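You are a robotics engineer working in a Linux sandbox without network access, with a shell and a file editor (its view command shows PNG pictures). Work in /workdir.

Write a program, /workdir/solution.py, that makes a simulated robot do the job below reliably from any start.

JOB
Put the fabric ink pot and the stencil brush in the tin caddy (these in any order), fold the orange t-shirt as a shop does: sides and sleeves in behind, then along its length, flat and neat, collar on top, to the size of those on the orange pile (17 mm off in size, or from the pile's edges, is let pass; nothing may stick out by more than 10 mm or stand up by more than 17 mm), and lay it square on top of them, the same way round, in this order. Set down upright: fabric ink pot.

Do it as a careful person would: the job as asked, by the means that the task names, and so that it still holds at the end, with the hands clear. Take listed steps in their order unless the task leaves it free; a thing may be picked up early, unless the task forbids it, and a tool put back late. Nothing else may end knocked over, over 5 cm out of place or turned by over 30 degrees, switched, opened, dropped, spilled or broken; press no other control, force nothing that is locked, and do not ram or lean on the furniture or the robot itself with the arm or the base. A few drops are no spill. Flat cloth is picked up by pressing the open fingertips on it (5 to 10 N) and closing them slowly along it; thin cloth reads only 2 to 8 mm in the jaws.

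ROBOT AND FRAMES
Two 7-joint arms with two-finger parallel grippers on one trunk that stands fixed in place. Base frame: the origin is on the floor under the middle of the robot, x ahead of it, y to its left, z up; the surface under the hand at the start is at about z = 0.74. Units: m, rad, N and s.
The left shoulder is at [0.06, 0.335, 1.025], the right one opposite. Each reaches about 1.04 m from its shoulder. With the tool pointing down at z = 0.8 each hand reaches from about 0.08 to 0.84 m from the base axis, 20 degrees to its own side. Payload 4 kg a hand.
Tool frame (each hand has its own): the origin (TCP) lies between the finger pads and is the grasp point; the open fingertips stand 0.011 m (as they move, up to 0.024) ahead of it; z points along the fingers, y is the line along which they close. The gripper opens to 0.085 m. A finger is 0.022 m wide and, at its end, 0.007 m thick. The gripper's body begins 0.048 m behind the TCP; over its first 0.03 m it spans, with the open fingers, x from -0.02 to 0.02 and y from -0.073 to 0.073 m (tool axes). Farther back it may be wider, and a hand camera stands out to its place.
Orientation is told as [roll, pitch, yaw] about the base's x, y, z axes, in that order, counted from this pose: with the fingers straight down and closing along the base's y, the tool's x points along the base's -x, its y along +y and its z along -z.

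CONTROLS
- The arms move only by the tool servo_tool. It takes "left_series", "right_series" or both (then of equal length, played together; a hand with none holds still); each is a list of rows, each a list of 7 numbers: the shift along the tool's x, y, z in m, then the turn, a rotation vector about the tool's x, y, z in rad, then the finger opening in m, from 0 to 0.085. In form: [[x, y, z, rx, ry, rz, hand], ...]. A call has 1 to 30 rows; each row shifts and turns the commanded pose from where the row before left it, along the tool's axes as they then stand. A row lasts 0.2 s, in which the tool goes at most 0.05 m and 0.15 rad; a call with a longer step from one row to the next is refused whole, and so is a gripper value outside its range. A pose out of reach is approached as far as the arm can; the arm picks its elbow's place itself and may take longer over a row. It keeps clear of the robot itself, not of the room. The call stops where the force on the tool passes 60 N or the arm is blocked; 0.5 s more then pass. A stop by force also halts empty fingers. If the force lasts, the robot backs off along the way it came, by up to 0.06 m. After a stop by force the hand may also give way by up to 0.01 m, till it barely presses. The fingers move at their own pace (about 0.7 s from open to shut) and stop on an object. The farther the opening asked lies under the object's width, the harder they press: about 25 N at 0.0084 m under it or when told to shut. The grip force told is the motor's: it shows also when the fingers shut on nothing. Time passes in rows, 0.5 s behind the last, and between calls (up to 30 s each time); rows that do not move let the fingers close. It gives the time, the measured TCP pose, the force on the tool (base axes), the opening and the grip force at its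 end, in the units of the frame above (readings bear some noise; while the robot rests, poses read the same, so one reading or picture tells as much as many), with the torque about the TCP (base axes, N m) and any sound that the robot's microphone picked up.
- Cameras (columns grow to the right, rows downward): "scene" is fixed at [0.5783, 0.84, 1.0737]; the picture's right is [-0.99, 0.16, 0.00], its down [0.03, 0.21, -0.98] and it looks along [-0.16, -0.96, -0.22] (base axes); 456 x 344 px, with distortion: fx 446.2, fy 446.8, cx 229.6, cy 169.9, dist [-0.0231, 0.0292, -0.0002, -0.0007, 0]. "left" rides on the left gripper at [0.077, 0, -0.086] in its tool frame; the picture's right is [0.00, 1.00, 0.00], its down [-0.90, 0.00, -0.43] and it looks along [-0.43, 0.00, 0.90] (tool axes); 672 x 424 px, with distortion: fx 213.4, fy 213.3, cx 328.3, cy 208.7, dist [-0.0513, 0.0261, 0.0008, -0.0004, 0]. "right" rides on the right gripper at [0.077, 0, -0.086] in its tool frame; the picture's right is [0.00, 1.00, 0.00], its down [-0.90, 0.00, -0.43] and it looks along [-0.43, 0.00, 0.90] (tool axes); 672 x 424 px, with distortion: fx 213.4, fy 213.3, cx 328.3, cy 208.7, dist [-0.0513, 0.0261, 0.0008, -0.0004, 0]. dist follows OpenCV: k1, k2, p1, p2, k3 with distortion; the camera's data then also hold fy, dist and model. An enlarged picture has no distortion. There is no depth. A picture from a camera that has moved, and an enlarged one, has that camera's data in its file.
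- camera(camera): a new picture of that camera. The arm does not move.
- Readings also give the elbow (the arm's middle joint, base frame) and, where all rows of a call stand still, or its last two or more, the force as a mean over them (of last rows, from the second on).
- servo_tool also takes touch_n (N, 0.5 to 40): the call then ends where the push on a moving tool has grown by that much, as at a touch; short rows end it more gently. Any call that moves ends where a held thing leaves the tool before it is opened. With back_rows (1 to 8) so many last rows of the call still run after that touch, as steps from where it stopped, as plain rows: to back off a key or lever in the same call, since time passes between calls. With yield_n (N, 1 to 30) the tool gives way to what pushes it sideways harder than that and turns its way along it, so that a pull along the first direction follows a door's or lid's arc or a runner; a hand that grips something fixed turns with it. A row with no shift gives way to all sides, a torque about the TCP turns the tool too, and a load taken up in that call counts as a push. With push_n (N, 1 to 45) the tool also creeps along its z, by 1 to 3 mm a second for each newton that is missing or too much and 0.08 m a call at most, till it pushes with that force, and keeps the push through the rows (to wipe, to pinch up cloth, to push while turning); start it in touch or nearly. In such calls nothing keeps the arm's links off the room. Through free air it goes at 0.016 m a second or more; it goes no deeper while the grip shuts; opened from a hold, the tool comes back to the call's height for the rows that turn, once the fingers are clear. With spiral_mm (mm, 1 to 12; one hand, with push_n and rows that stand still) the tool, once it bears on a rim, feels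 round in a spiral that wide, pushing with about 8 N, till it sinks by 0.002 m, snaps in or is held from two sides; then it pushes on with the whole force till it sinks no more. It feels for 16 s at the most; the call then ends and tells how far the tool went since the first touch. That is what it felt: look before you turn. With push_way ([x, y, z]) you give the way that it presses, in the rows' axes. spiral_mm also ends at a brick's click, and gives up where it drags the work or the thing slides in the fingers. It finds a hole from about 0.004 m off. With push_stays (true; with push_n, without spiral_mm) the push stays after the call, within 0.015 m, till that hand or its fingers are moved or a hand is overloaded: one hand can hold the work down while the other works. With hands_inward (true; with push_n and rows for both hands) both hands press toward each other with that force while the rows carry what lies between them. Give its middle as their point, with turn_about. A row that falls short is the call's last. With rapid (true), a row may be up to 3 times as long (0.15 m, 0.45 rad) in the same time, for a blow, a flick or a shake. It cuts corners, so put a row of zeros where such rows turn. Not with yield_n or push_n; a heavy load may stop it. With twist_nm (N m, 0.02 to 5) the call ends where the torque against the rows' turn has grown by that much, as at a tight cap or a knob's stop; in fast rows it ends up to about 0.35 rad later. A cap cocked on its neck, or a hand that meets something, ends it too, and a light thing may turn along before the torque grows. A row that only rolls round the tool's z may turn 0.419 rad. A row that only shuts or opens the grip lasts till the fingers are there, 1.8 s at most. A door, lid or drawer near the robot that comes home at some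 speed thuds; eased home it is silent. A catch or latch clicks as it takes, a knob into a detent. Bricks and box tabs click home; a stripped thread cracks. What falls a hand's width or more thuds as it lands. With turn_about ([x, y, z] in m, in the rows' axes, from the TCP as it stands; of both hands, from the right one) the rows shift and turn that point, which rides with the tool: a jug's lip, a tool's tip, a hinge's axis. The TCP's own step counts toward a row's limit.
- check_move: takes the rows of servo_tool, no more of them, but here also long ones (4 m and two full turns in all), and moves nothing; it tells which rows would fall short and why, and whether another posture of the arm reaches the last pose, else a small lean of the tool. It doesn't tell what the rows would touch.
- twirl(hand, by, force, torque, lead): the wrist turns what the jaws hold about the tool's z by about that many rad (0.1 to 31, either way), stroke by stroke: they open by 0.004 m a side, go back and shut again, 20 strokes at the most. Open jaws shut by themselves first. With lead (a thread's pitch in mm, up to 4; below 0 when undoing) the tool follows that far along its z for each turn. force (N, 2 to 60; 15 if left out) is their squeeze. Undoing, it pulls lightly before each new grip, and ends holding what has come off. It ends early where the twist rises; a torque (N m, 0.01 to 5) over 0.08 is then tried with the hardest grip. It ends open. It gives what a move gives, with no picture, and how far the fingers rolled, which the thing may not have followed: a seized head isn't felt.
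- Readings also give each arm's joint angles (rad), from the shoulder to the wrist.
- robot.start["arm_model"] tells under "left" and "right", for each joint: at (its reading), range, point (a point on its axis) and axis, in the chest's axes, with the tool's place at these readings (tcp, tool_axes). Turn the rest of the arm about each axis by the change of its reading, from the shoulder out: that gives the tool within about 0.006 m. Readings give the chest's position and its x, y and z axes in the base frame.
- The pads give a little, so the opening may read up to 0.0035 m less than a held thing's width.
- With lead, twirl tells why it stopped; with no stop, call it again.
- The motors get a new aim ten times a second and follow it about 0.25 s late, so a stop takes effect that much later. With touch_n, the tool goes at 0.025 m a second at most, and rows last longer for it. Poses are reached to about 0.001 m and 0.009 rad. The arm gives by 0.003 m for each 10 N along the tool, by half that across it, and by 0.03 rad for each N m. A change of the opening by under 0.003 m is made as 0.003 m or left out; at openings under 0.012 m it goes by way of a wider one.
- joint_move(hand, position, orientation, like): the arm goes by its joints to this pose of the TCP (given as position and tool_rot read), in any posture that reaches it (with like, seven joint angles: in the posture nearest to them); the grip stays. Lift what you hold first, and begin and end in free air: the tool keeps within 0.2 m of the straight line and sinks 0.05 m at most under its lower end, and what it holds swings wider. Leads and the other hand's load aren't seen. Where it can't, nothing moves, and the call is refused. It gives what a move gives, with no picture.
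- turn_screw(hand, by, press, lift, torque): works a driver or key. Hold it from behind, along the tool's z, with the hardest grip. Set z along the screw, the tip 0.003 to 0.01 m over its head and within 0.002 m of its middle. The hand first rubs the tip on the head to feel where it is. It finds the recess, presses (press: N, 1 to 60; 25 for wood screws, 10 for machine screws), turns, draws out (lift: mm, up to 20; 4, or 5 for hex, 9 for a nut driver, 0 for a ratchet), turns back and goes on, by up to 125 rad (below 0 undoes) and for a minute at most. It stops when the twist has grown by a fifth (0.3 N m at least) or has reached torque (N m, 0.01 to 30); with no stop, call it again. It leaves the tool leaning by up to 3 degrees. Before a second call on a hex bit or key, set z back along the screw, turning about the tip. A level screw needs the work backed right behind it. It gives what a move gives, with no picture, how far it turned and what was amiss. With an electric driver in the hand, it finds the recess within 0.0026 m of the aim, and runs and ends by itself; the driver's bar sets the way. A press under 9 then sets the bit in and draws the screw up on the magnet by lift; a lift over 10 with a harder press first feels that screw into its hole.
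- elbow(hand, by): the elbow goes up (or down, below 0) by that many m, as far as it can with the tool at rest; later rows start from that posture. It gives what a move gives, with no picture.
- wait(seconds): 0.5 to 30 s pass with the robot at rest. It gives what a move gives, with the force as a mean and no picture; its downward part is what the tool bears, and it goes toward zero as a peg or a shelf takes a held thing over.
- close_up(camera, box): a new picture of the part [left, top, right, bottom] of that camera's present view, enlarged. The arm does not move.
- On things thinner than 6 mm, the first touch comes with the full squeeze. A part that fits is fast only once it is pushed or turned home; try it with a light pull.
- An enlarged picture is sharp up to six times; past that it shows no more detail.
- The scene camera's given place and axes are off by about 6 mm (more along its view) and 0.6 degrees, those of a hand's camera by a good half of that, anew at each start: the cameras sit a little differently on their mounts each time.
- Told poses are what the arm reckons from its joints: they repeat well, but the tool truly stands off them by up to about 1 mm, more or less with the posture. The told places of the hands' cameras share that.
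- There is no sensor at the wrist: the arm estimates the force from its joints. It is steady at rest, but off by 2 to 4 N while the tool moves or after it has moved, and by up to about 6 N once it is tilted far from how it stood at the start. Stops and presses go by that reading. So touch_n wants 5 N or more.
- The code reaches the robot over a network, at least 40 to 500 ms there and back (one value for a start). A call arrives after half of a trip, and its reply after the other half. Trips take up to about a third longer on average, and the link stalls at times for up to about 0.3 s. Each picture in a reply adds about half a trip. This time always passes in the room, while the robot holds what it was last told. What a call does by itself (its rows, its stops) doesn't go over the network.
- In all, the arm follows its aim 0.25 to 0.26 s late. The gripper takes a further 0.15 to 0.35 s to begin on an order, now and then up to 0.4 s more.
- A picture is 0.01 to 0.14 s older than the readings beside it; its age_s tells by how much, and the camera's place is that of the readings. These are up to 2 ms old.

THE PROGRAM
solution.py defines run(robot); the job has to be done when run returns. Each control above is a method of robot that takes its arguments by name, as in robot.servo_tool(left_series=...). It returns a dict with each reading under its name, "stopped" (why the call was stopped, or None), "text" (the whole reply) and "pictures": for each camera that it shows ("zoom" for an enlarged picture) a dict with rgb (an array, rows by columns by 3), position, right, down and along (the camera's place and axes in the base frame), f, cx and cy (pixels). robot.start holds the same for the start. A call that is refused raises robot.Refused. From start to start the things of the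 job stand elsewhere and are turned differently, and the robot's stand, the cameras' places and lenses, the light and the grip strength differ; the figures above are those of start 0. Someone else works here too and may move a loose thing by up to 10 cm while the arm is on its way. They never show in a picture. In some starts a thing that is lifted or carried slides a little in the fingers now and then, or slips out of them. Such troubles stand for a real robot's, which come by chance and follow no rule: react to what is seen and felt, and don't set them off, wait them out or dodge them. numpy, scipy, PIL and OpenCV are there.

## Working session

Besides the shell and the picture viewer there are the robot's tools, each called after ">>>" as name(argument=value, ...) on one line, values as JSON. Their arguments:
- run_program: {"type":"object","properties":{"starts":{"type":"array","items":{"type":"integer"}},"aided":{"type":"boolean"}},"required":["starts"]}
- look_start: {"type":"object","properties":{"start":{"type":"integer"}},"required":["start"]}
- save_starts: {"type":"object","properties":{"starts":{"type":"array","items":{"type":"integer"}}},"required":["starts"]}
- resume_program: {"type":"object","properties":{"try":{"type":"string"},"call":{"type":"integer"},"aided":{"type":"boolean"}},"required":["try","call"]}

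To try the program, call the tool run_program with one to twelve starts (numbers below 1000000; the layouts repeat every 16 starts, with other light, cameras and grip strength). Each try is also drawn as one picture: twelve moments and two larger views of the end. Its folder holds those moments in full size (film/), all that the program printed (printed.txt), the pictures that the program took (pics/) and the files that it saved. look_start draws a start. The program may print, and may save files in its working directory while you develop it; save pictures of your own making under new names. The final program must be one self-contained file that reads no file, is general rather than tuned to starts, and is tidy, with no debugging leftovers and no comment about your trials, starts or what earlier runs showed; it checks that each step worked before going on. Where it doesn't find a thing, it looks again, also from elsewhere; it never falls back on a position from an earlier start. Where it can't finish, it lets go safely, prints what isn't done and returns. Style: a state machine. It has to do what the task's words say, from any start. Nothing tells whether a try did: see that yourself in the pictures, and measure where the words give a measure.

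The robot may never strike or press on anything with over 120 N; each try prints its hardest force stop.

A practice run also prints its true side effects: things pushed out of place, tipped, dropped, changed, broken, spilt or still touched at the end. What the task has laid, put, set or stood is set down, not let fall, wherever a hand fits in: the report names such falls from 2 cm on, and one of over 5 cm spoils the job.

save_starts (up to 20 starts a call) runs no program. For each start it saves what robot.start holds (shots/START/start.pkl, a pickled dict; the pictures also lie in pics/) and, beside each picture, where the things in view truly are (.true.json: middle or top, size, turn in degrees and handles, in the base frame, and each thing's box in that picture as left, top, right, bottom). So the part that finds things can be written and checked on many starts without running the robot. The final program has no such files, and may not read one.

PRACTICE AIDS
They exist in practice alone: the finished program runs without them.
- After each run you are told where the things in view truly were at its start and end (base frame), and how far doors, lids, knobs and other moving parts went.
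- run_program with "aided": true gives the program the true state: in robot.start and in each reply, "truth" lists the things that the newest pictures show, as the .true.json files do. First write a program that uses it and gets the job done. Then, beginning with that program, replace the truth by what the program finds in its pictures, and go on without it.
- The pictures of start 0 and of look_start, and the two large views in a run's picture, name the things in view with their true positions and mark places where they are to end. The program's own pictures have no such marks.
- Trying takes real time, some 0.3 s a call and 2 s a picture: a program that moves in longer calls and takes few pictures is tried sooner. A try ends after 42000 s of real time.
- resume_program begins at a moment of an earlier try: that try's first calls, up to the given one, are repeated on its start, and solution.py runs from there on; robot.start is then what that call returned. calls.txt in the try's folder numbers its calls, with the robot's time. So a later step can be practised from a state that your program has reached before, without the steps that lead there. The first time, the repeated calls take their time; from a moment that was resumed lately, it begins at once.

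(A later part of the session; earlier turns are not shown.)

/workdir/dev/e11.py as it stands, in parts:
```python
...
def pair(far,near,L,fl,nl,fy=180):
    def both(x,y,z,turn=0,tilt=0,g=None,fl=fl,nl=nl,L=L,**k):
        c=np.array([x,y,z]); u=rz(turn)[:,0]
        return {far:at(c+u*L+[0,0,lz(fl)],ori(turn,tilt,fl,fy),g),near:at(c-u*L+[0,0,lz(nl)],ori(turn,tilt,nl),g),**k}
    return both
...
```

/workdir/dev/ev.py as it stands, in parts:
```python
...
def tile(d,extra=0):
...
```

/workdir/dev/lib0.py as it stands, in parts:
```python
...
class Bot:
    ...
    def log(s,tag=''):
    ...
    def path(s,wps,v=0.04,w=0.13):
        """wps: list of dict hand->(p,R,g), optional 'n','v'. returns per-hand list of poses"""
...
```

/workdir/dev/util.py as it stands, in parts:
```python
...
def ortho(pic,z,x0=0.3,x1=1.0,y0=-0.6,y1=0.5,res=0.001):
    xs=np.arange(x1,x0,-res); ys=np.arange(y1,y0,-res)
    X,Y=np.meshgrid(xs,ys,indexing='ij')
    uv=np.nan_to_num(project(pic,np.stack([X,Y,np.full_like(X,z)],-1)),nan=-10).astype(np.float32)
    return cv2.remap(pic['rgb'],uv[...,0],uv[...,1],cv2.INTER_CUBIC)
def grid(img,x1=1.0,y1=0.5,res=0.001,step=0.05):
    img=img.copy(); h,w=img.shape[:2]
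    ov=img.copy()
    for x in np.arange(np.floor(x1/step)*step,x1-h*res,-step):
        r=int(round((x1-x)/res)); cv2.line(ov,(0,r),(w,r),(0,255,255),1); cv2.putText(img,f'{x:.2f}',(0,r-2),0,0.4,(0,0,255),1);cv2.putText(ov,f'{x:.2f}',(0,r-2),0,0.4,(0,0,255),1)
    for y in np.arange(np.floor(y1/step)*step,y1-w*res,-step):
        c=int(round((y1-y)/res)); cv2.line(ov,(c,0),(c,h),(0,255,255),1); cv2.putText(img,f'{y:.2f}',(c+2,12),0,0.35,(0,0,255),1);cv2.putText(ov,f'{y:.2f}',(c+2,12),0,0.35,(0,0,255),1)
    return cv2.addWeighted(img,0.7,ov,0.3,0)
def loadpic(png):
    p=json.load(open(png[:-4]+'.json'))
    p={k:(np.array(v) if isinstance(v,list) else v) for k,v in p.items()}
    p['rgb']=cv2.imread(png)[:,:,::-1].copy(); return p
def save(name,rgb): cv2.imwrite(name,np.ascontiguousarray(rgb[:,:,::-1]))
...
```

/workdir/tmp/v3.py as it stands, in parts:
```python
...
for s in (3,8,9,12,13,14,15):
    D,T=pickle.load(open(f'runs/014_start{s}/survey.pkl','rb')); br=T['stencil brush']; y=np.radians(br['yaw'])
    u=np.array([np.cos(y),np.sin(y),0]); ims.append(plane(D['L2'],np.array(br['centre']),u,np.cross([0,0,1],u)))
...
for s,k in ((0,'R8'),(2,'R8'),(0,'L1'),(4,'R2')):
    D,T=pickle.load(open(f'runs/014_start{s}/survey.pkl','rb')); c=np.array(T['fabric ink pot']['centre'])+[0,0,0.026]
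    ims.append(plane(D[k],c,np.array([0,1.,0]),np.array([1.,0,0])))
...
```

View /workdir/tmp/m.png

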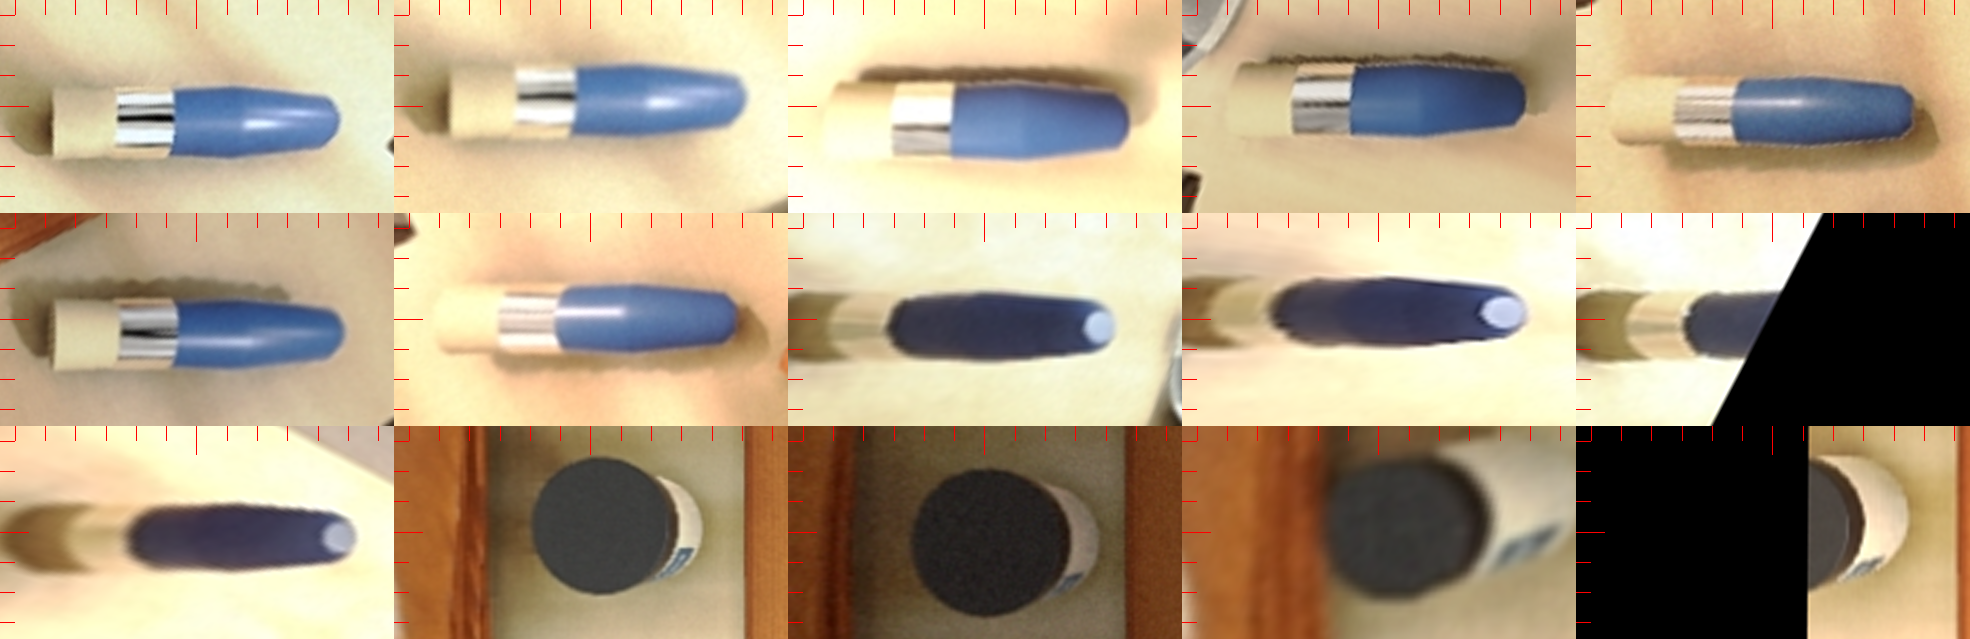

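```bash
cd /workdir && for s in 0 1 2 6 11 16 17 18 20; do echo -n "$s: "; grep -h -E "^(half|strip|p3)" runs/013_start$s/printed.txt | tr '\n' ' '; echo; done; grep -A1 -h TRUTH runs/013_start2/log.txt | grep TRUTH | cut -c1-330; grep -A2 -E "pinch|press" runs/013_start2/log.txt | cut -c1-110
```

```text
0: half 0.516 0.521 0.461 strip [0.629 0.622 0.439 0.424] [0.473 0.575] 0.525 p3 0.0065 0.0076 
1: half 0.519 0.518 0.47 strip [0.621 0.619 0.449 0.429] [0.474 0.572] 0.527 p3 0.0061 0.0075 
2: half 0.519 0.515 0.462 strip [0.626 0.618 0.45  0.424] [0.477 0.571] 0.52 p3 0.0068 0.0077 
6: half 0.52 0.519 0.481 strip [0.63  0.621 0.438 0.425] [0.482 0.581] 0.529 p3 0.0052 0.0068 
11: half 0.52 0.519 0.467 strip [0.627 0.623 0.429 0.426] [0.468 0.571] 0.525 p3 0.0052 0.0076 
16: half 0.518 0.518 0.477 strip [0.621 0.624 0.44  0.422] [0.48  0.563] 0.529 p3 0.006 0.0069 
17: half 0.519 0.517 0.475 strip [0.63  0.622 0.44  0.428] [0.483 0.573] 0.528 p3 0.0064 0.0072 
18: half 0.519 0.516 0.463 strip [0.632 0.62  0.439 0.423] [0.478 0.58 ] 0.528 p3 0.006 0.0071 
20: half 0.522 0.519 0.481 strip [0.632 0.625 0.437 0.432] [0.487 0.575] 0.53 p3 0.0059 0.0059 
    TRUTH {'corners': [[0.769, 0.104, 0.743], [0.46, 0.198, 0.743], [0.417, -0.24, 0.761], [0.685, -0.243, 0.749]], 'top_z': 0.761, 'own_corners': [[0.462, -0.246, 0.742], [0.685, -0.243, 0.749], [0.769, 0.104, 0.743], [0.535, 0.081, 0.741]], 'neck': [0.515, 0.185, 0.742]}
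    TRUTH {'corners': [[0.626, -0.239, 0.75], [0.618, 0.174, 0.75], [0.45, 0.182, 0.744], [0.424, -0.24, 0.752]], 'top_z': 0.766, 'own_corners': [[0.477, -0.244, 0.741], [0.571, -0.244, 0.741], [0.485, 0.103, 0.745], [0.54, 0.079, 0.741]], 'neck': [0.52, 0.182, 0.742]}
    TRUTH {'corners': [[0.753, -0.298, 0.853], [0.679, -0.282, 1.025], [0.63, -0.396, 0.862], [0.732, -0.428, 0.84]], 'top_z': 1.048, 'own_corners': [[0.687, -0.323, 0.841], [0.677, -0.376, 0.841], [0.711, -0.325, 0.892], [0.653, -0.356, 0.881]], 'neck': [0.718, -0.346, 0.824]}
    TRUTH {'corners': [[0.641, -0.275, 0.792], [0.428, -0.268, 0.803], [0.423, -0.448, 0.791], [0.637, -0.458, 0.787]], 'top_z': 0.815, 'own_corners': [[0.607, -0.312, 0.791], [0.596, -0.394, 0.79], [0.58, -0.317, 0.799], [0.559, -0.354, 0.795]], 'neck': [0.649, -0.36, 0.783]}
[12] t=66.0 real=142 servo_tool pinch 
    l [0.818 0.09  0.768] F [-0.4, 2.2, 6.8] w 0.0056 gf 4.7 el [0.45 0.25 1.17] q [ 0.2  1.2 -0.5  0.8  0.8  
    r [0.44  0.094 0.767] F [2.6, -3.6, 7.5] w 0.0036 gf 27.8 el [ 0.26 -0.09  1.3 ] q [ 0.9  0.9 -0.   1.5  0
--
[21] t=91.6 real=505 servo_tool pinch 
    l [0.612 0.159 0.766] F [-0.3, -1.1, 6.6] w 0.0041 gf 5.2 el [0.4  0.3  1.27] q [ 0.1  1.  -0.4  1.3  0.4 
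    r [ 0.621 -0.22   0.766] F [-1.8, -2.8, 6.2] w 0.0048 gf 5.9 el [ 0.4  -0.33  1.27] q [ 0.   1.  -0.3  1.4
--
[32] t=123.3 real=647 servo_tool pinch 
    l [ 0.482 -0.045  0.768] F [-0.3, 2.9, 9.9] w 0.0068 gf 15.8 el [0.36 0.13 1.25] q [ 0.6  1.  -0.7  1.9  1
    r [ 0.591 -0.042  0.769] F [3.0, -1.1, 9.8] w 0.0077 gf 16.5 el [ 0.36 -0.21  1.29] q [ 0.4  0.9 -0.3  1.5
--
[42] t=141.3 real=894 servo_tool press 
    l [ 0.453 -0.289  0.822] F [-0.3, 0.2, 1.4] w 0.0204 gf 0.1 el [0.45 0.23 1.15] q [ 0.3  1.3 -1.1  1.5  1.
    r [ 0.452 -0.428  0.822] F [2.7, -1.6, -1.1] w 0.0204 gf 0.0 el [ 0.27 -0.26  1.38] q [ 0.4  0.5  0.4  2.2
```

```bash
cd /workdir && cat > tmp/v4.py <<'E'
import sys,glob; sys.path.insert(0,'dev')
from util import *
ims=[]
for s in (0,2,16,17):
    f=sorted(glob.glob(f'runs/013_start{s}/pics/*_left.png')); g=sorted(glob.glob(f'runs/013_start{s}/pics/*_right.png'))
    for k in (1,2):
        a=ortho(loadpic(f[k]),0.75,0.39,0.82,-0.3,0.24,0.0011); b=ortho(loadpic(g[k]),0.75,0.39,0.82,-0.3,0.24,0.0011)
        im=np.where((a[...,0].astype(int)+a[...,1]>b[...,0].astype(int)+b[...,1])[...,None],a,b)
        ims.append(grid(np.ascontiguousarray(im),0.82,0.24,0.0011))
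save('tmp/m.png',np.vstack([np.hstack(ims[i:i+4]) for i in range(0,8,4)]))
E
python3 tmp/v4.py
```

```text
(no output)
```

View /workdir/tmp/m.png

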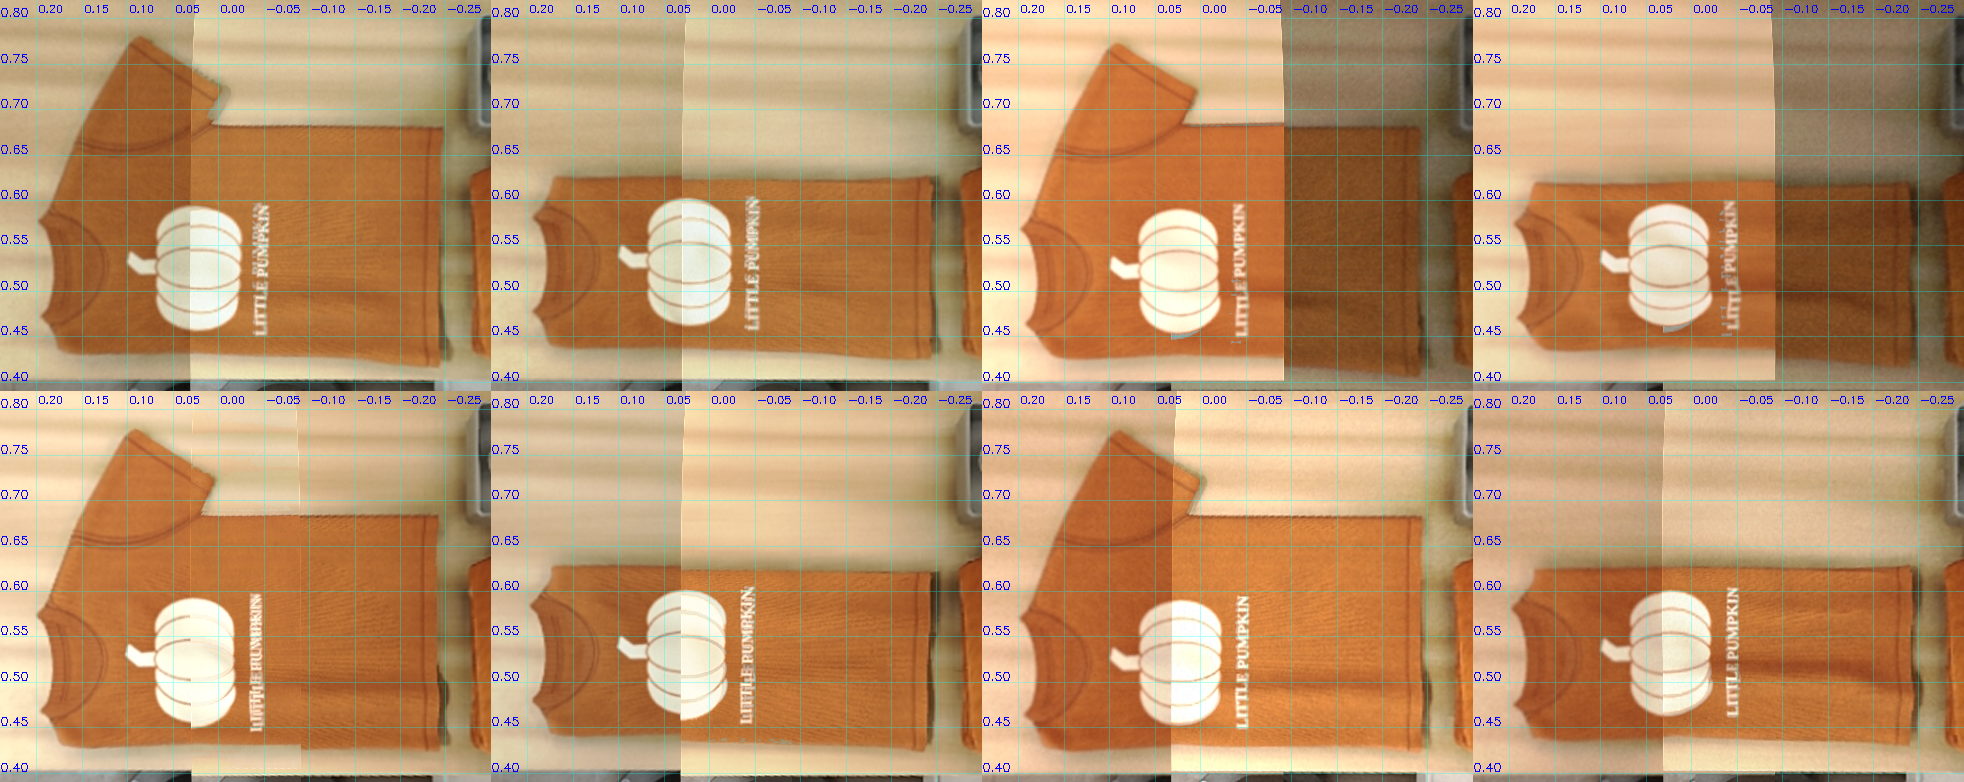

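```bash
mkdir -p /workdir/src && cd /workdir && cat > src/p1_base.py <<'E'
"""Put the ink pot and the stencil brush in the caddy, fold the t-shirt and lay it on the pile.

The job is a state machine (class Job). All places come from the hand cameras.
Lengths are in metres. Angles are in degrees, except where the robot reads or is told them.
"""
from dataclasses import dataclass, replace
from typing import NamedTuple

import cv2
import numpy as np
from scipy.optimize import least_squares, minimize
from scipy.spatial import cKDTree
from scipy.spatial.transform import Rotation

HANDS = ("left", "right")
TABLE_Z = 0.74
CLOTH_Z = TABLE_Z + 0.005                    # top of the shirt as it lies open
OPEN = 0.085
TIP_AHEAD = 0.0225                           # fingertips ahead of the TCP, jaws nearly shut
FINGER_HALF_WIDTH = 0.011
CAMERA_IN_TOOL = np.array([0.077, 0.0, -0.086])
FINGERS_DOWN = np.diag([-1.0, 1.0, -1.0])    # tool axes at roll = pitch = yaw = 0
UP = np.array([0.0, 0.0, 1.0])


class Trouble(Exception):
    """A step did not work."""


class Dropped(Trouble):
    """What a hand held has left it."""


# ---------------------------------------------------------------- geometry

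def about(axis, angle):
    return Rotation.from_euler(axis, angle, degrees=True).as_matrix()


def heading(angle):
    return about("z", angle)[:, 0]


def azimuth(vector):
    return float(np.degrees(np.arctan2(vector[1], vector[0])))


def wrap(angle, period=360.0):
    return (angle + period / 2) % period - period / 2


def hand_axes(turn=0.0, lean=0.0, tilt=0.0, flipped=False):
    """Tool axes with the fingers down and the camera on the side that `turn` points to.

    The hand leans back from that side by `lean` (about the line along which the jaws close) and
    sideways by `tilt`. `flipped` puts the camera on the side that the hand leans to.
    """
    spin = about("z", 0 if flipped else 180)
    return about("z", turn) @ about("x", tilt) @ about("y", -lean) @ spin @ FINGERS_DOWN


@dataclass(frozen=True)
class Frame:
    """A place and a direction on the table: u runs along the direction, v to the left of it."""
    x: float
    y: float
    yaw: float = 0.0

    def point(self, u=0.0, v=0.0, z=0.0):
        return np.array([self.x, self.y, z]) + about("z", self.yaw) @ [u, v, 0.0]

    def moved(self, u=0.0, v=0.0, turn=0.0):
        x, y, _ = self.point(u, v)
        return Frame(x, y, self.yaw + turn)

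    def local(self, points):
        return (np.asarray(points)[..., :2] - [self.x, self.y]) @ about("z", self.yaw)[:2, :2]

    def grid(self, us, vs, z):
        """Points of the base frame for all pairs of u (rows) and v (columns)."""
        axes = about("z", self.yaw)
        return self.point(z=z) + us[:, None, None] * axes[:, 0] + vs[None, :, None] * axes[:, 1]


def robust_line(s, t):
    """Offset and slope of the line t = offset + slope * s, with little regard for outliers."""
    fit = least_squares(lambda c: c[0] + c[1] * s - t, [np.median(t), 0.0], loss="soft_l1", f_scale=0.001)
    return fit.x

E
cat > src/p2_view.py <<'E'

# ---------------------------------------------------------------- pictures

FINGER_SLOPE = 0.09      # below this slope of a ray, the hand's own fingers stand in the picture
PALM_SLOPE = 0.5         # and below this one the gap between them ends


class View:
    """A hand camera's picture, its pixels sorted by colour, and its place in the base frame."""

    def __init__(self, hand, picture, opening, mount):
        self.hand = hand
        self.mount = mount
        self.told_position = np.array(picture["position"], float)
        self.told_axes = np.column_stack([picture["right"], picture["down"], picture["along"]])
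        self.focal = np.array([picture["f"], picture.get("fy", picture["f"])], float)
        self.centre = np.array([picture["cx"], picture["cy"]], float)
        self.dist = np.array(picture.get("dist", np.zeros(5)), float)

        rgb = cv2.GaussianBlur(np.asarray(picture["rgb"], np.float32), (0, 0), 0.8) + 6
        red, green, blue = np.moveaxis(rgb, 2, 0)
        rows, columns = np.indices(red.shape)
        across = np.abs(columns - self.centre[0]) / self.focal[0]
        below = (rows - self.centre[1]) / self.focal[1]
        between_fingers = (across < opening / 0.24 - 0.06) & (below < PALM_SLOPE)
        self.clear = (below < FINGER_SLOPE) | between_fingers

        self.redness = np.log(red / green)
        warmth = np.log(red / blue)
        cloth = (self.redness > 0.36) & (warmth > 0.8) & self.clear
        seen = cloth.sum() > 500
        self.cloth_redness = np.median(self.redness[cloth]) - 0.16 if seen else 0.33
        cloth_green = np.median(green[cloth]) if seen else 0.65 * np.median(green[self.clear])
        self.shade = np.log(green / cloth_green)
        self.is_blue = (warmth < -0.2) & self.clear
        neutral = ~self.is_blue & self.clear
        self.is_dark = neutral & (warmth < 0.45) & (self.shade < -0.3)
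        self.is_grey = neutral & (warmth < 0.24) & (self.shade < 0.5)
        self.is_wood = neutral & (warmth > 0.27)

    def pose(self, mount=None):
        """The camera's place and axes, with the turn and shift on its mount allowed for."""
        mount = self.mount if mount is None else mount
        return self.told_position + self.told_axes @ mount[3:], self.told_axes @ cv2.Rodrigues(mount[:3])[0]

    def project(self, points):
        position, axes = self.pose()
        seen = (np.asarray(points) - position) @ axes
        x, y = np.moveaxis(seen[..., :2] / np.maximum(seen[..., 2:], 1e-3), -1, 0)
        k1, k2, p1, p2, k3 = self.dist
        r2 = np.minimum(x * x + y * y, 6.0)
        gain = 1 + r2 * (k1 + r2 * (k2 + r2 * k3))
        bent = [x * gain + 2 * p1 * x * y + p2 * (r2 + 2 * x * x), y * gain + p1 * (r2 + 2 * y * y) + 2 * p2 * x * y]
        return np.clip(np.stack(bent, -1) * self.focal + self.centre, -5000, 5000)

    def ground(self, pixels, z, mount=None):
        """Where the rays of these pixels meet the level z."""
        position, axes = self.pose(mount)
        bent = ((np.asarray(pixels, float) - self.centre) / self.focal).reshape(-1, 1, 2)
        slopes = cv2.undistortPoints(bent, np.eye(3), self.dist).reshape(-1, 2)
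        rays = np.column_stack([slopes, np.ones(len(slopes))]) @ axes.T
        return position + rays * ((z - position[2]) / np.minimum(rays[:, 2], -1e-3))[:, None]

    def sample(self, image, points):
        """The values of a picture-sized array at a grid of points; zero outside the picture."""
        pixels = self.project(points).astype(np.float32)
        return cv2.remap(image.astype(np.float32), pixels[..., 0], pixels[..., 1], cv2.INTER_LINEAR)

    def cloth_outlines(self, z):
        """The orange patches, largest first, as (outline at level z, whether it is wholly in view)."""
        scale = 3
        fine = cv2.resize(self.redness * self.clear, None, fx=scale, fy=scale, interpolation=cv2.INTER_LINEAR)
        mask = cv2.morphologyEx((fine > self.cloth_redness).astype(np.uint8), cv2.MORPH_OPEN, np.ones((5, 5), np.uint8))
        inner = cv2.erode(self.clear.astype(np.uint8), np.ones((5, 5), np.uint8), borderValue=0)
        patches = []
        for contour in cv2.findContours(mask, cv2.RETR_EXTERNAL, cv2.CHAIN_APPROX_NONE)[0]:
            if len(contour) > 100 * scale:
                pixels = contour[:, 0]
                whole = inner[pixels[:, 1] // scale, pixels[:, 0] // scale].all()
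                patches.append((self.ground((pixels + 0.5) / scale - 0.5, z)[:, :2], whole))
        return sorted(patches, key=lambda patch: -area(patch[0]))

    def cloth_at(self, point, z):
        """The outline of the orange patch that lies at this point, if it is wholly in view."""
        for outline, whole in self.cloth_outlines(z):
            if whole and cv2.pointPolygonTest(outline.astype(np.float32), (float(point[0]), float(point[1])), False) > 0:
                return outline
        return None


def area(outline):
    return cv2.contourArea(outline.astype(np.float32))


def middle(outline):
    moments = cv2.moments(outline.astype(np.float32))
    return np.array([moments["m10"], moments["m01"]]) / moments["m00"]


def match_features(first, second, outline, z, patch=20, reach=30):
    """Pairs of pixels in two views that show the same spots of the cloth inside an outline."""
    step, margin = 0.001, (patch + reach + 8) * 0.001
    low, high = outline.min(0) - margin, outline.max(0) + margin
    points = Frame(0, 0).grid(np.arange(low[0], high[0], step), np.arange(low[1], high[1], step), z)
    plans = [view.sample(np.minimum(view.redness, view.cloth_redness + 0.12), points) for view in (first, second)]
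    box = np.ones((2 * patch + 3,) * 2, np.uint8)
    usable = [cv2.erode((view.sample(view.clear, points) > 0.99).astype(np.uint8), box) for view in (first, second)]
    region = np.zeros(points.shape[:2], np.uint8)
    cv2.fillPoly(region, [np.round((outline - low) / step)[:, ::-1].astype(np.int32)], 1)
    region = cv2.dilate(region, np.ones((7, 7), np.uint8)) & usable[0]
    corners = cv2.goodFeaturesToTrack(plans[0], 60, 0.03, 12, mask=region, blockSize=15)
    here, there = [], []
    for column, row in [] if corners is None else corners[:, 0].astype(int):
        template = plans[0][row - patch:row + patch + 1, column - patch:column + patch + 1]
        size = patch + reach
        score = cv2.matchTemplate(plans[1][row - size:row + size + 1, column - size:column + size + 1],
                                  template, cv2.TM_CCOEFF_NORMED)
        i, j = np.unravel_index(score.argmax(), score.shape)
        if score[i, j] > 0.85 and 0 < min(i, j) and max(i, j) < 2 * reach and usable[1][row + i - reach, column + j - reach]:
            shift = [i - reach + peak_offset(score[i - 1:i + 2, j]), j - reach + peak_offset(score[i, j - 1:j + 2]), 0]
            here.append(points[row, column])
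            there.append(points[row, column] + step * np.array(shift))
    return first.project(np.reshape(here, (-1, 3))), second.project(np.reshape(there, (-1, 3)))


def peak_offset(three):
    return 0.5 * (three[0] - three[2]) / min(three[0] - 2 * three[1] + three[2], -1e-9)


def fit_mounts(views, outline):
    """How each camera truly sits on its mount, such that all views agree on the flat shirt.

    Returns the corrections by hand and the disagreement that is left.
    """
    pairs = [(a, b, *match_features(a, b, outline, CLOTH_Z)) for i, a in enumerate(views) for b in views[i + 1:]]
    pairs = [pair for pair in pairs if len(pair[2]) >= 5]
    if len(pairs) < len(views):
        raise Trouble("too little of the shirt is seen to true the cameras")
    spread = np.tile([0.006] * 3 + [0.0035] * 3, 2)

    def mounts_of(x):
        return dict(zip(HANDS, np.split(x * spread, 2)))

    def gaps(x):
        mounts = mounts_of(x)
        return np.concatenate([(a.ground(p, CLOTH_Z, mounts[a.hand]) - b.ground(q, CLOTH_Z, mounts[b.hand]))[:, :2].ravel()
                               for a, b, p, q in pairs])

    fit = least_squares(lambda x: np.r_[gaps(x) / 0.001, x], np.zeros(12), loss="soft_l1")
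    return mounts_of(fit.x), float(np.median(np.abs(gaps(fit.x))))


def height_of_cloth(first, second, outline, guess):
    """The level at which two views agree on the cloth inside an outline."""
    centre = middle(outline)
    here, there = match_features(first, second, centre + 0.8 * (outline - centre), guess)
    if len(here) < 3:
        raise Trouble("the top of the pile is not seen from two sides")
    levels = np.arange(guess - 0.04, guess + 0.04, 0.0005)
    gaps = [np.linalg.norm(first.ground(here, z) - second.ground(there, z), axis=1) for z in levels]
    return float(np.median(levels[np.argmin(gaps, axis=0)]))

E
cat > src/p3_find.py <<'E'

# ---------------------------------------------------------------- the shirt, the pile and the caddy

@dataclass(frozen=True)
class Panel:
    """A flat thing: its frame lies in its middle, with u along its length."""
    frame: Frame
    length: float
    width: float
    top: float = CLOTH_Z


def measure_shirt(outline):
    """The open shirt as a panel as wide as its body, with u from the hem to the collar."""
    points = outline[::3]
    tree = cKDTree(outline)
    centre = Frame(*middle(outline))

    def lopsidedness(x):
        frame = centre.moved(turn=x[0]).moved(v=x[1] / 100)
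        mirrored = frame.local(points) * [1, -1] @ about("z", frame.yaw)[:2, :2].T + [frame.x, frame.y]
        return np.minimum(tree.query(mirrored)[0], 0.02).mean()

    rough = min(range(-90, 90, 3), key=lambda turn: lopsidedness([turn, 0]))
    fit = minimize(lopsidedness, [rough, 0], method="Nelder-Mead",
                   options={"initial_simplex": [[rough, 0], [rough + 1, 0], [rough, 0.3]], "xatol": 0.01})
    frame = centre.moved(turn=fit.x[0]).moved(v=fit.x[1] / 100)
    u, v = frame.local(outline).T
    if u[np.abs(v).argmax()] < 0:            # the sleeves are at the collar's end
        frame, u, v = frame.moved(turn=180), -u, -v
    hem = np.median(u[(u < 0) & (np.abs(v) < 0.1)])
    body = (u > hem + 0.02) & (u < hem + 0.15)
    shirt = Panel(frame.moved(u=(hem + u.max()) / 2), u.max() - hem, 2 * np.median(np.abs(v[body])))
    return shirt if fit.fun < 0.005 and 0.3 < shirt.length < 0.6 and np.ptp(v) > shirt.width + 0.05 else None


def side_line(outline, frame, side, span):
    """The edge on one side (1 left, -1 right) of a frame's u axis as a line v = offset + slope * u."""
    u, v = frame.local(outline).T
    chosen = (u > span[0]) & (u < span[1]) & (side * v > 0)
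    if chosen.sum() < 20:
        raise Trouble("an edge of the cloth is not where it should be")
    return robust_line(u[chosen], v[chosen])


def measure_folded(outline, yaw, top):
    """Folded cloth as a panel between its two side edges; u runs about along `yaw`."""
    frame = Frame(*middle(outline), yaw)
    for _ in range(2):
        u = frame.local(outline)[:, 0]
        span = (u.min() + 0.025, u.max() - 0.04)
        left, right = (side_line(outline, frame, side, span) for side in (1, -1))
        frame = frame.moved(v=(left[0] + right[0]) / 2, turn=np.degrees(left[1] + right[1]) / 2)
    u, v = frame.local(outline).T
    width = left[0] - right[0]
    start = np.median(u[(u < 0) & (np.abs(v) < 0.4 * width)])
    return Panel(frame.moved(u=(start + u.max()) / 2), u.max() - start, width, top)


CADDY = Panel(Frame(0, 0), length=0.12, width=0.17, top=TABLE_Z + 0.03)
CADDY_FLOOR_Z = TABLE_Z + 0.003
CADDY_WALL = 0.007


def find_caddy(view, near, reach):
    """The grey rectangle of the caddy's size with wood around it, within `reach` of a frame."""
    step, border = 0.002, 0.014
    inside = np.ones((round(CADDY.length / step), round(CADDY.width / step)), np.float32)
    inside = np.pad(inside, round(border / step))
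    ring = 1 - inside
    span = np.arange(-reach - 0.1, reach + 0.1, step)

    def best_at(turn):
        frame = Frame(near.x, near.y, turn)
        points = frame.grid(span, span, CADDY.top)
        grey, wood, clear = (view.sample(mask, points) for mask in (view.is_grey, view.is_wood, view.clear))

        def total(image, kernel):
            return cv2.matchTemplate(image, kernel, cv2.TM_CCORR) / kernel.sum()

        filled = total(clear - 2 * wood, inside) / np.maximum(total(clear, inside), 0.6)
        framed = total(wood - grey, ring) / np.maximum(total(clear, ring), 0.5)
        score = (filled + framed) / 2 * (total(grey, inside) > 0.25)
        i, j = np.unravel_index(score.argmax(), score.shape)
        offset = span[0] + step * (np.array([i, j]) + (np.array(inside.shape) - 1) / 2)
        return score[i, j], frame.moved(*offset)

    def best_of(turns):
        return max((best_at(turn) for turn in turns), key=lambda found: found[0])

    score, frame = best_of(best_of(range(-90, 90, 10))[1].yaw + np.arange(-6, 7, 1.5))
    return replace(CADDY, frame=frame) if score > 0.6 else None


# ---------------------------------------------------------------- the pot and the brush

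@dataclass(frozen=True)
class Kind:
    """A round thing, known in a picture by one part of one colour."""
    name: str
    height: float
    radius: float
    colour: str              # the View's mask that shows that part
    profile: tuple           # that part: (distance from the thing's middle along its axis, radius)
    hold: float              # where along its axis it is gripped


POT = Kind("fabric ink pot", 0.052, 0.024, "is_dark", ((0.015, 0.0235), (0.026, 0.0235)), 0.012)
BRUSH = Kind("stencil brush", 0.094, 0.012, "is_blue",
             ((-0.006, 0.011), (0.012, 0.012), (0.043, 0.008), (0.047, 0.005)), 0.012)


@dataclass(frozen=True)
class Thing:
    """A pot or brush on the table. When it lies, the frame's u runs from its foot to its top."""
    kind: Kind
    frame: Frame
    upright: bool

    def point(self, along=0.0):
        if self.upright:
            return self.frame.point(z=TABLE_Z + self.kind.height / 2 + along)
        return self.frame.point(u=along, z=TABLE_Z + self.kind.radius)

    def surface(self):
        """Points all over the coloured part."""
        angles = np.linspace(0, 2 * np.pi, 20, endpoint=False)[:, None]
        first = heading(self.frame.yaw) if self.upright else UP
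        circle = np.cos(angles) * first + np.sin(angles) * heading(self.frame.yaw + 90)
        return np.vstack([self.point(along) + radius * circle for along, radius in self.kind.profile])


def agreement(thing, view):
    """Overlap (0 to 1) of the thing's coloured part with that colour in the picture; None if hidden."""
    hull = cv2.convexHull(view.project(thing.surface()).astype(np.float32))[:, 0]
    border = 0.2 * np.sqrt(area(hull)) + 2
    low = np.maximum(hull.min(0) - border, 0).astype(int)
    high = np.minimum(hull.max(0) + border + 1, view.clear.shape[::-1]).astype(int)
    if (high - low).min() < 4:
        return None
    size, scale = high - low, 4
    fine = np.zeros(size[::-1] * scale, np.uint8)
    cv2.fillConvexPoly(fine, np.round(((hull - low + 0.5) * scale - 0.5) * 16).astype(np.int32), 255, shift=4)
    window = np.s_[low[1]:high[1], low[0]:high[0]]
    model = cv2.resize(fine, tuple(map(int, size)), interpolation=cv2.INTER_AREA) / 255 * view.clear[window]
    if model.sum() < 0.6 * area(hull) + 1:
        return None
    seen = getattr(view, thing.kind.colour)[window]
    return np.minimum(model, seen).sum() / np.maximum(model, seen).sum()


def mean_agreement(thing, views):
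    return np.mean([agreement(thing, view) or 0.0 for view in views])


def guesses(kind, view):
    """For each patch of the right colour and about the right size, the poses that could show so."""
    mask = cv2.morphologyEx(getattr(view, kind.colour).astype(np.uint8), cv2.MORPH_OPEN, np.ones((3, 3), np.uint8))
    _, _, stats, centres = cv2.connectedComponentsWithStats(mask)
    along = np.mean([ring[0] for ring in kind.profile])
    for size, centre in zip(stats[1:, cv2.CC_STAT_AREA], centres[1:]):
        for upright, yaw in [(True, 0)] + [(False, yaw) for yaw in range(0, 360, 20)]:
            offset = Thing(kind, Frame(0, 0, yaw), upright).point(along)
            x, y, _ = view.ground([centre], offset[2])[0] - offset
            thing = Thing(kind, Frame(x, y, yaw), upright)
            if not 0.25 < size / (area(cv2.convexHull(view.project(thing.surface()).astype(np.float32))) + 1) < 4:
                break
            yield thing


def settle(thing, views):
    """The pose near this one that agrees best with the views."""
    def posed(x):
        turn = 0 if thing.upright else 3 * x[2]
        return replace(thing, frame=thing.frame.moved(x[0] / 1000, x[1] / 1000, turn))

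    fit = minimize(lambda x: -mean_agreement(posed(x), views), np.zeros(3), method="Nelder-Mead",
                   options={"initial_simplex": np.vstack([np.zeros(3), 3 * np.eye(3)]), "xatol": 0.2, "fatol": 0.002})
    return -fit.fun, posed(fit.x)


def find_thing(kind, views, near, reach, upright=None):
    """The pot or brush within `reach` of a point, as all these views show it; None if they don't."""
    found = [thing for view in views for thing in guesses(kind, view)
             if np.linalg.norm(thing.point()[:2] - near[:2]) < reach and upright in (None, thing.upright)]
    found.sort(key=lambda thing: -mean_agreement(thing, views))
    best = [thing for thing in found if thing.upright][:2] + [thing for thing in found if not thing.upright][:4]
    score, thing = max((settle(thing, views) for thing in best), key=lambda fit: fit[0], default=(0, None))
    return thing if score > 0.6 else None

E
cat > tmp/v5.py <<'E'
import sys,pickle,time
exec(''.join(open(f'src/{n}.py').read() for n in('p1_base','p2_view','p3_find')))
np.set_printoptions(precision=1,suppress=True,linewidth=200)
def err(th,t):
    if th is None: return 'NONE'
    e=(th.point()-t['centre'])[:2]*1000
    return f"{'U' if th.upright else 'L'}{'' if th.upright==(t['tilt']<45) else '!!!'}({e[0]:.1f},{e[1]:.1f}"+('' if th.upright else f",{wrap(th.frame.yaw-t['yaw']):.0f}")+')'
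for s in [0,2,3,4,5,8,9,10,12,13,14,15]:
    D,T=pickle.load(open(f'runs/014_start{s}/survey.pkl','rb')); t0=time.process_time()
    V={k:View('left' if k[0]=='L' else 'right',p,{'L2':0.06,'R8':0.075,'R9':0.06}.get(k,0.085),np.zeros(6)) for k,p in D.items() if k[-1]!='z'}
    o,whole=V['R1'].cloth_outlines(CLOTH_Z)[0]
    M,res=fit_mounts([V[k] for k in('R1','L1','R2','R3','R4')],o); t1=time.process_time()
    for v in V.values(): v.mount=M[v.hand]
    o,whole=V['R1'].cloth_outlines(CLOTH_Z)[0]; sh=measure_shirt(o); c=np.array(T['orange t-shirt']['own_corners'])[:2].mean(0)
    print(s,'res %.2f'%(res*1000),M['right']*1000,'shirt',whole,(sh.frame.point(-sh.length/2)-c)[:2]*1000,'%.1f L%.4f W%.4f'%(sh.frame.yaw,sh.length,sh.width) ,'t %.1f'%(t1-t0))
    tp=T['folded orange t-shirtTrue']; po=V['R1'].cloth_outlines(0.78)[1][0]; h=height_of_cloth(V['R1'],V['R6'],po,0.775); h2=height_of_cloth(V['R7'],V['R6'],po,0.775) if s!=99 else 0
    out=f'   pile h {h:.4f} {h2:.4f}'
    for k in('R6','R5'):
        po=V[k].cloth_at(tp['centre'],h-0.006)
        if po is None: out+=' none'; continue
        p=measure_folded(po,0,h); out+=f" {(p.frame.point()-tp['centre'])[:2]*1000} {p.frame.yaw-tp['yaw']-90:.1f} L{p.length:.4f} W{p.width:.4f}"
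    tc=T['tin caddy']['centre']
    for k in('R1','R7'):
        t1=time.process_time(); cd=find_caddy(V[k],Frame(0.65,-0.1),0.45); out+=' cad '+('NONE' if cd is None else f"{(cd.frame.point()-tc)[:2]*1000} {cd.frame.yaw:.0f}")
    print(out,'t %.1f'%(time.process_time()-t1)); t1=time.process_time()
    out='   '
    for K,keys in((POT,['R8']),(BRUSH,['L2','R9'])):
        t=T[K.name]; th=find_thing(K,[V['R1'],V['L1']],np.array([0.6,0]),0.5); out+=K.name[-5:]+' '+err(th,t)+('' if th is None else ' %.2f'%mean_agreement(th,[V['R1'],V['L1']]))
        for k in keys:
            if k in V: th=find_thing(K,[V[k]],np.array(t['centre']),0.13,t['tilt']<45); out+=f' {k} '+err(th,t)+('' if th is None else ' %.2f '%mean_agreement(th,[V[k]]))
    print(out,'t %.1f'%(time.process_time()-t1))
E
python3 tmp/v5.py
```

```text
0 res 0.18 [ 1.2  3.7 -1.3 -2.2  3.8 -7.2] shirt False [14.  -2.9] 0.1 L0.4338 W0.3264 t 1.1
   pile h 0.7790 0.7777 none none cad [ 0. -1.] 0 cad [ 0. -1.] 0 t 2.0
   k pot U(1.8,-2.2) 0.87 R8 U(1.1,-1.5) 0.97 brush NONE L2 U(-0.1,-0.4) 0.63  R9 U(1.0,0.0) 0.75  t 0.3
2 res 0.17 [-7.9  8.7 -1.7  3.  -2.   5.3] shirt False [16.2 -1.5] 0.0 L0.4312 W0.3279 t 1.0
   pile h 0.7797 0.7795 none none cad [0. 1.] 0 cad [2. 1.] 0 t 1.6
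   k pot U(1.7,-0.8) 0.86 R8 U(1.2,0.2) 0.95 brush NONE L2 U(-2.9,0.8) 0.62  R9 U(0.7,0.2) 0.70  t 0.3
3 res 0.17 [-3.7  9.  -7.3 -0.7  0.5  0.5] shirt False [12.3 -2.8] 0.1 L0.4346 W0.3269 t 0.8
   pile h 0.7750 0.7785 none none cad [0. 1.] 0 cad [ 0. -1.] 0 t 1.6
   k pot U(1.9,-1.5) 0.90 R8 U(1.1,-0.5) 0.97 brush L(0.2,-0.0,1) 0.67 L2 L(-0.8,0.4,1) 0.91  t 0.4
4 res 0.14 [-4.7  2.3 -0.9  1.6 -0.7 -1.9] shirt False [15.4 -1.5] 0.0 L0.4302 W0.3271 t 0.9
   pile h 0.7790 0.7772 none none cad [-2.  1.] 0 cad [0. 1.] 0 t 1.6
   k pot U(-0.1,0.8) 0.83 R8 U(0.7,-0.8) 0.93 brush NONE L2 U(-2.5,-1.6) 0.62  R9 U(-0.4,-0.1) 0.62  t 0.3
5 res 0.24 [ 0.2 -5.6 -1.3  0.4 -1.6 -3. ] shirt False [ 2.9 -1.7] -0.0 L0.4441 W0.3276 t 0.8Traceback (most recent call last):
  File "/workdir/tmp/v5.py", line 16, in <module>
    tp=T['folded orange t-shirtTrue']; po=V['R1'].cloth_outlines(0.78)[1][0]; h=height_of_cloth(V['R1'],V['R6'],po,0.775); h2=height_of_cloth(V['R7'],V['R6'],po,0.775) if s!=99 else 0
                                                                                                                              ~~~~~~~~~~~~~~~^^^^^^^^^^^^^^^^^^^^^^^^^^
  File "<string>", line 247, in height_of_cloth
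Trouble: the top of the pile is not seen from two sides
```

```bash
cd /workdir && cat > tmp/v6.py <<'E'
import sys,pickle,time
exec(''.join(open(f'src/{n}.py').read() for n in('p1_base','p2_view','p3_find')))
rows=[]
for keys in(('R1',),('L1',),('L2',),('R9',)):
  ims=[];ms=[]
  for s in [0,2,4,5,10,9,14,15]:
    D,T=pickle.load(open(f'runs/014_start{s}/survey.pkl','rb')); k=keys[0] if keys[0] in D else 'R3'
    v=View('x',D[k],0.06,np.zeros(6)); c=v.project(np.array(T['stencil brush']['centre'])).astype(int); r=30 if k[1]=='1' else 45
    rgb=np.pad(D[k]['rgb'],((50,50),(50,50),(0,0)))[c[1]+50-r:c[1]+50+r,c[0]+50-r:c[0]+50+r]
    f=cv2.GaussianBlur(rgb.astype(np.float32),(0,0),0.6)+6; w=np.log(f[...,0]/f[...,2])
    m=np.zeros_like(rgb); m[w<0.1]=(90,90,90); m[w<0]=(0,160,0); m[w<-0.1]=(255,255,0); m[w<-0.2]=(255,0,0); m[w<-0.4]=(0,0,255)
    ims.append(cv2.resize(rgb,(180,180),interpolation=cv2.INTER_NEAREST)); ms.append(cv2.resize(m,(180,180),interpolation=cv2.INTER_NEAREST))
  rows+=[np.hstack(ims),np.hstack(ms)]
cv2.imwrite('tmp/m.png',np.vstack(rows)[:,:,::-1])
E
python3 tmp/v6.py
```

```text
(no output)
```

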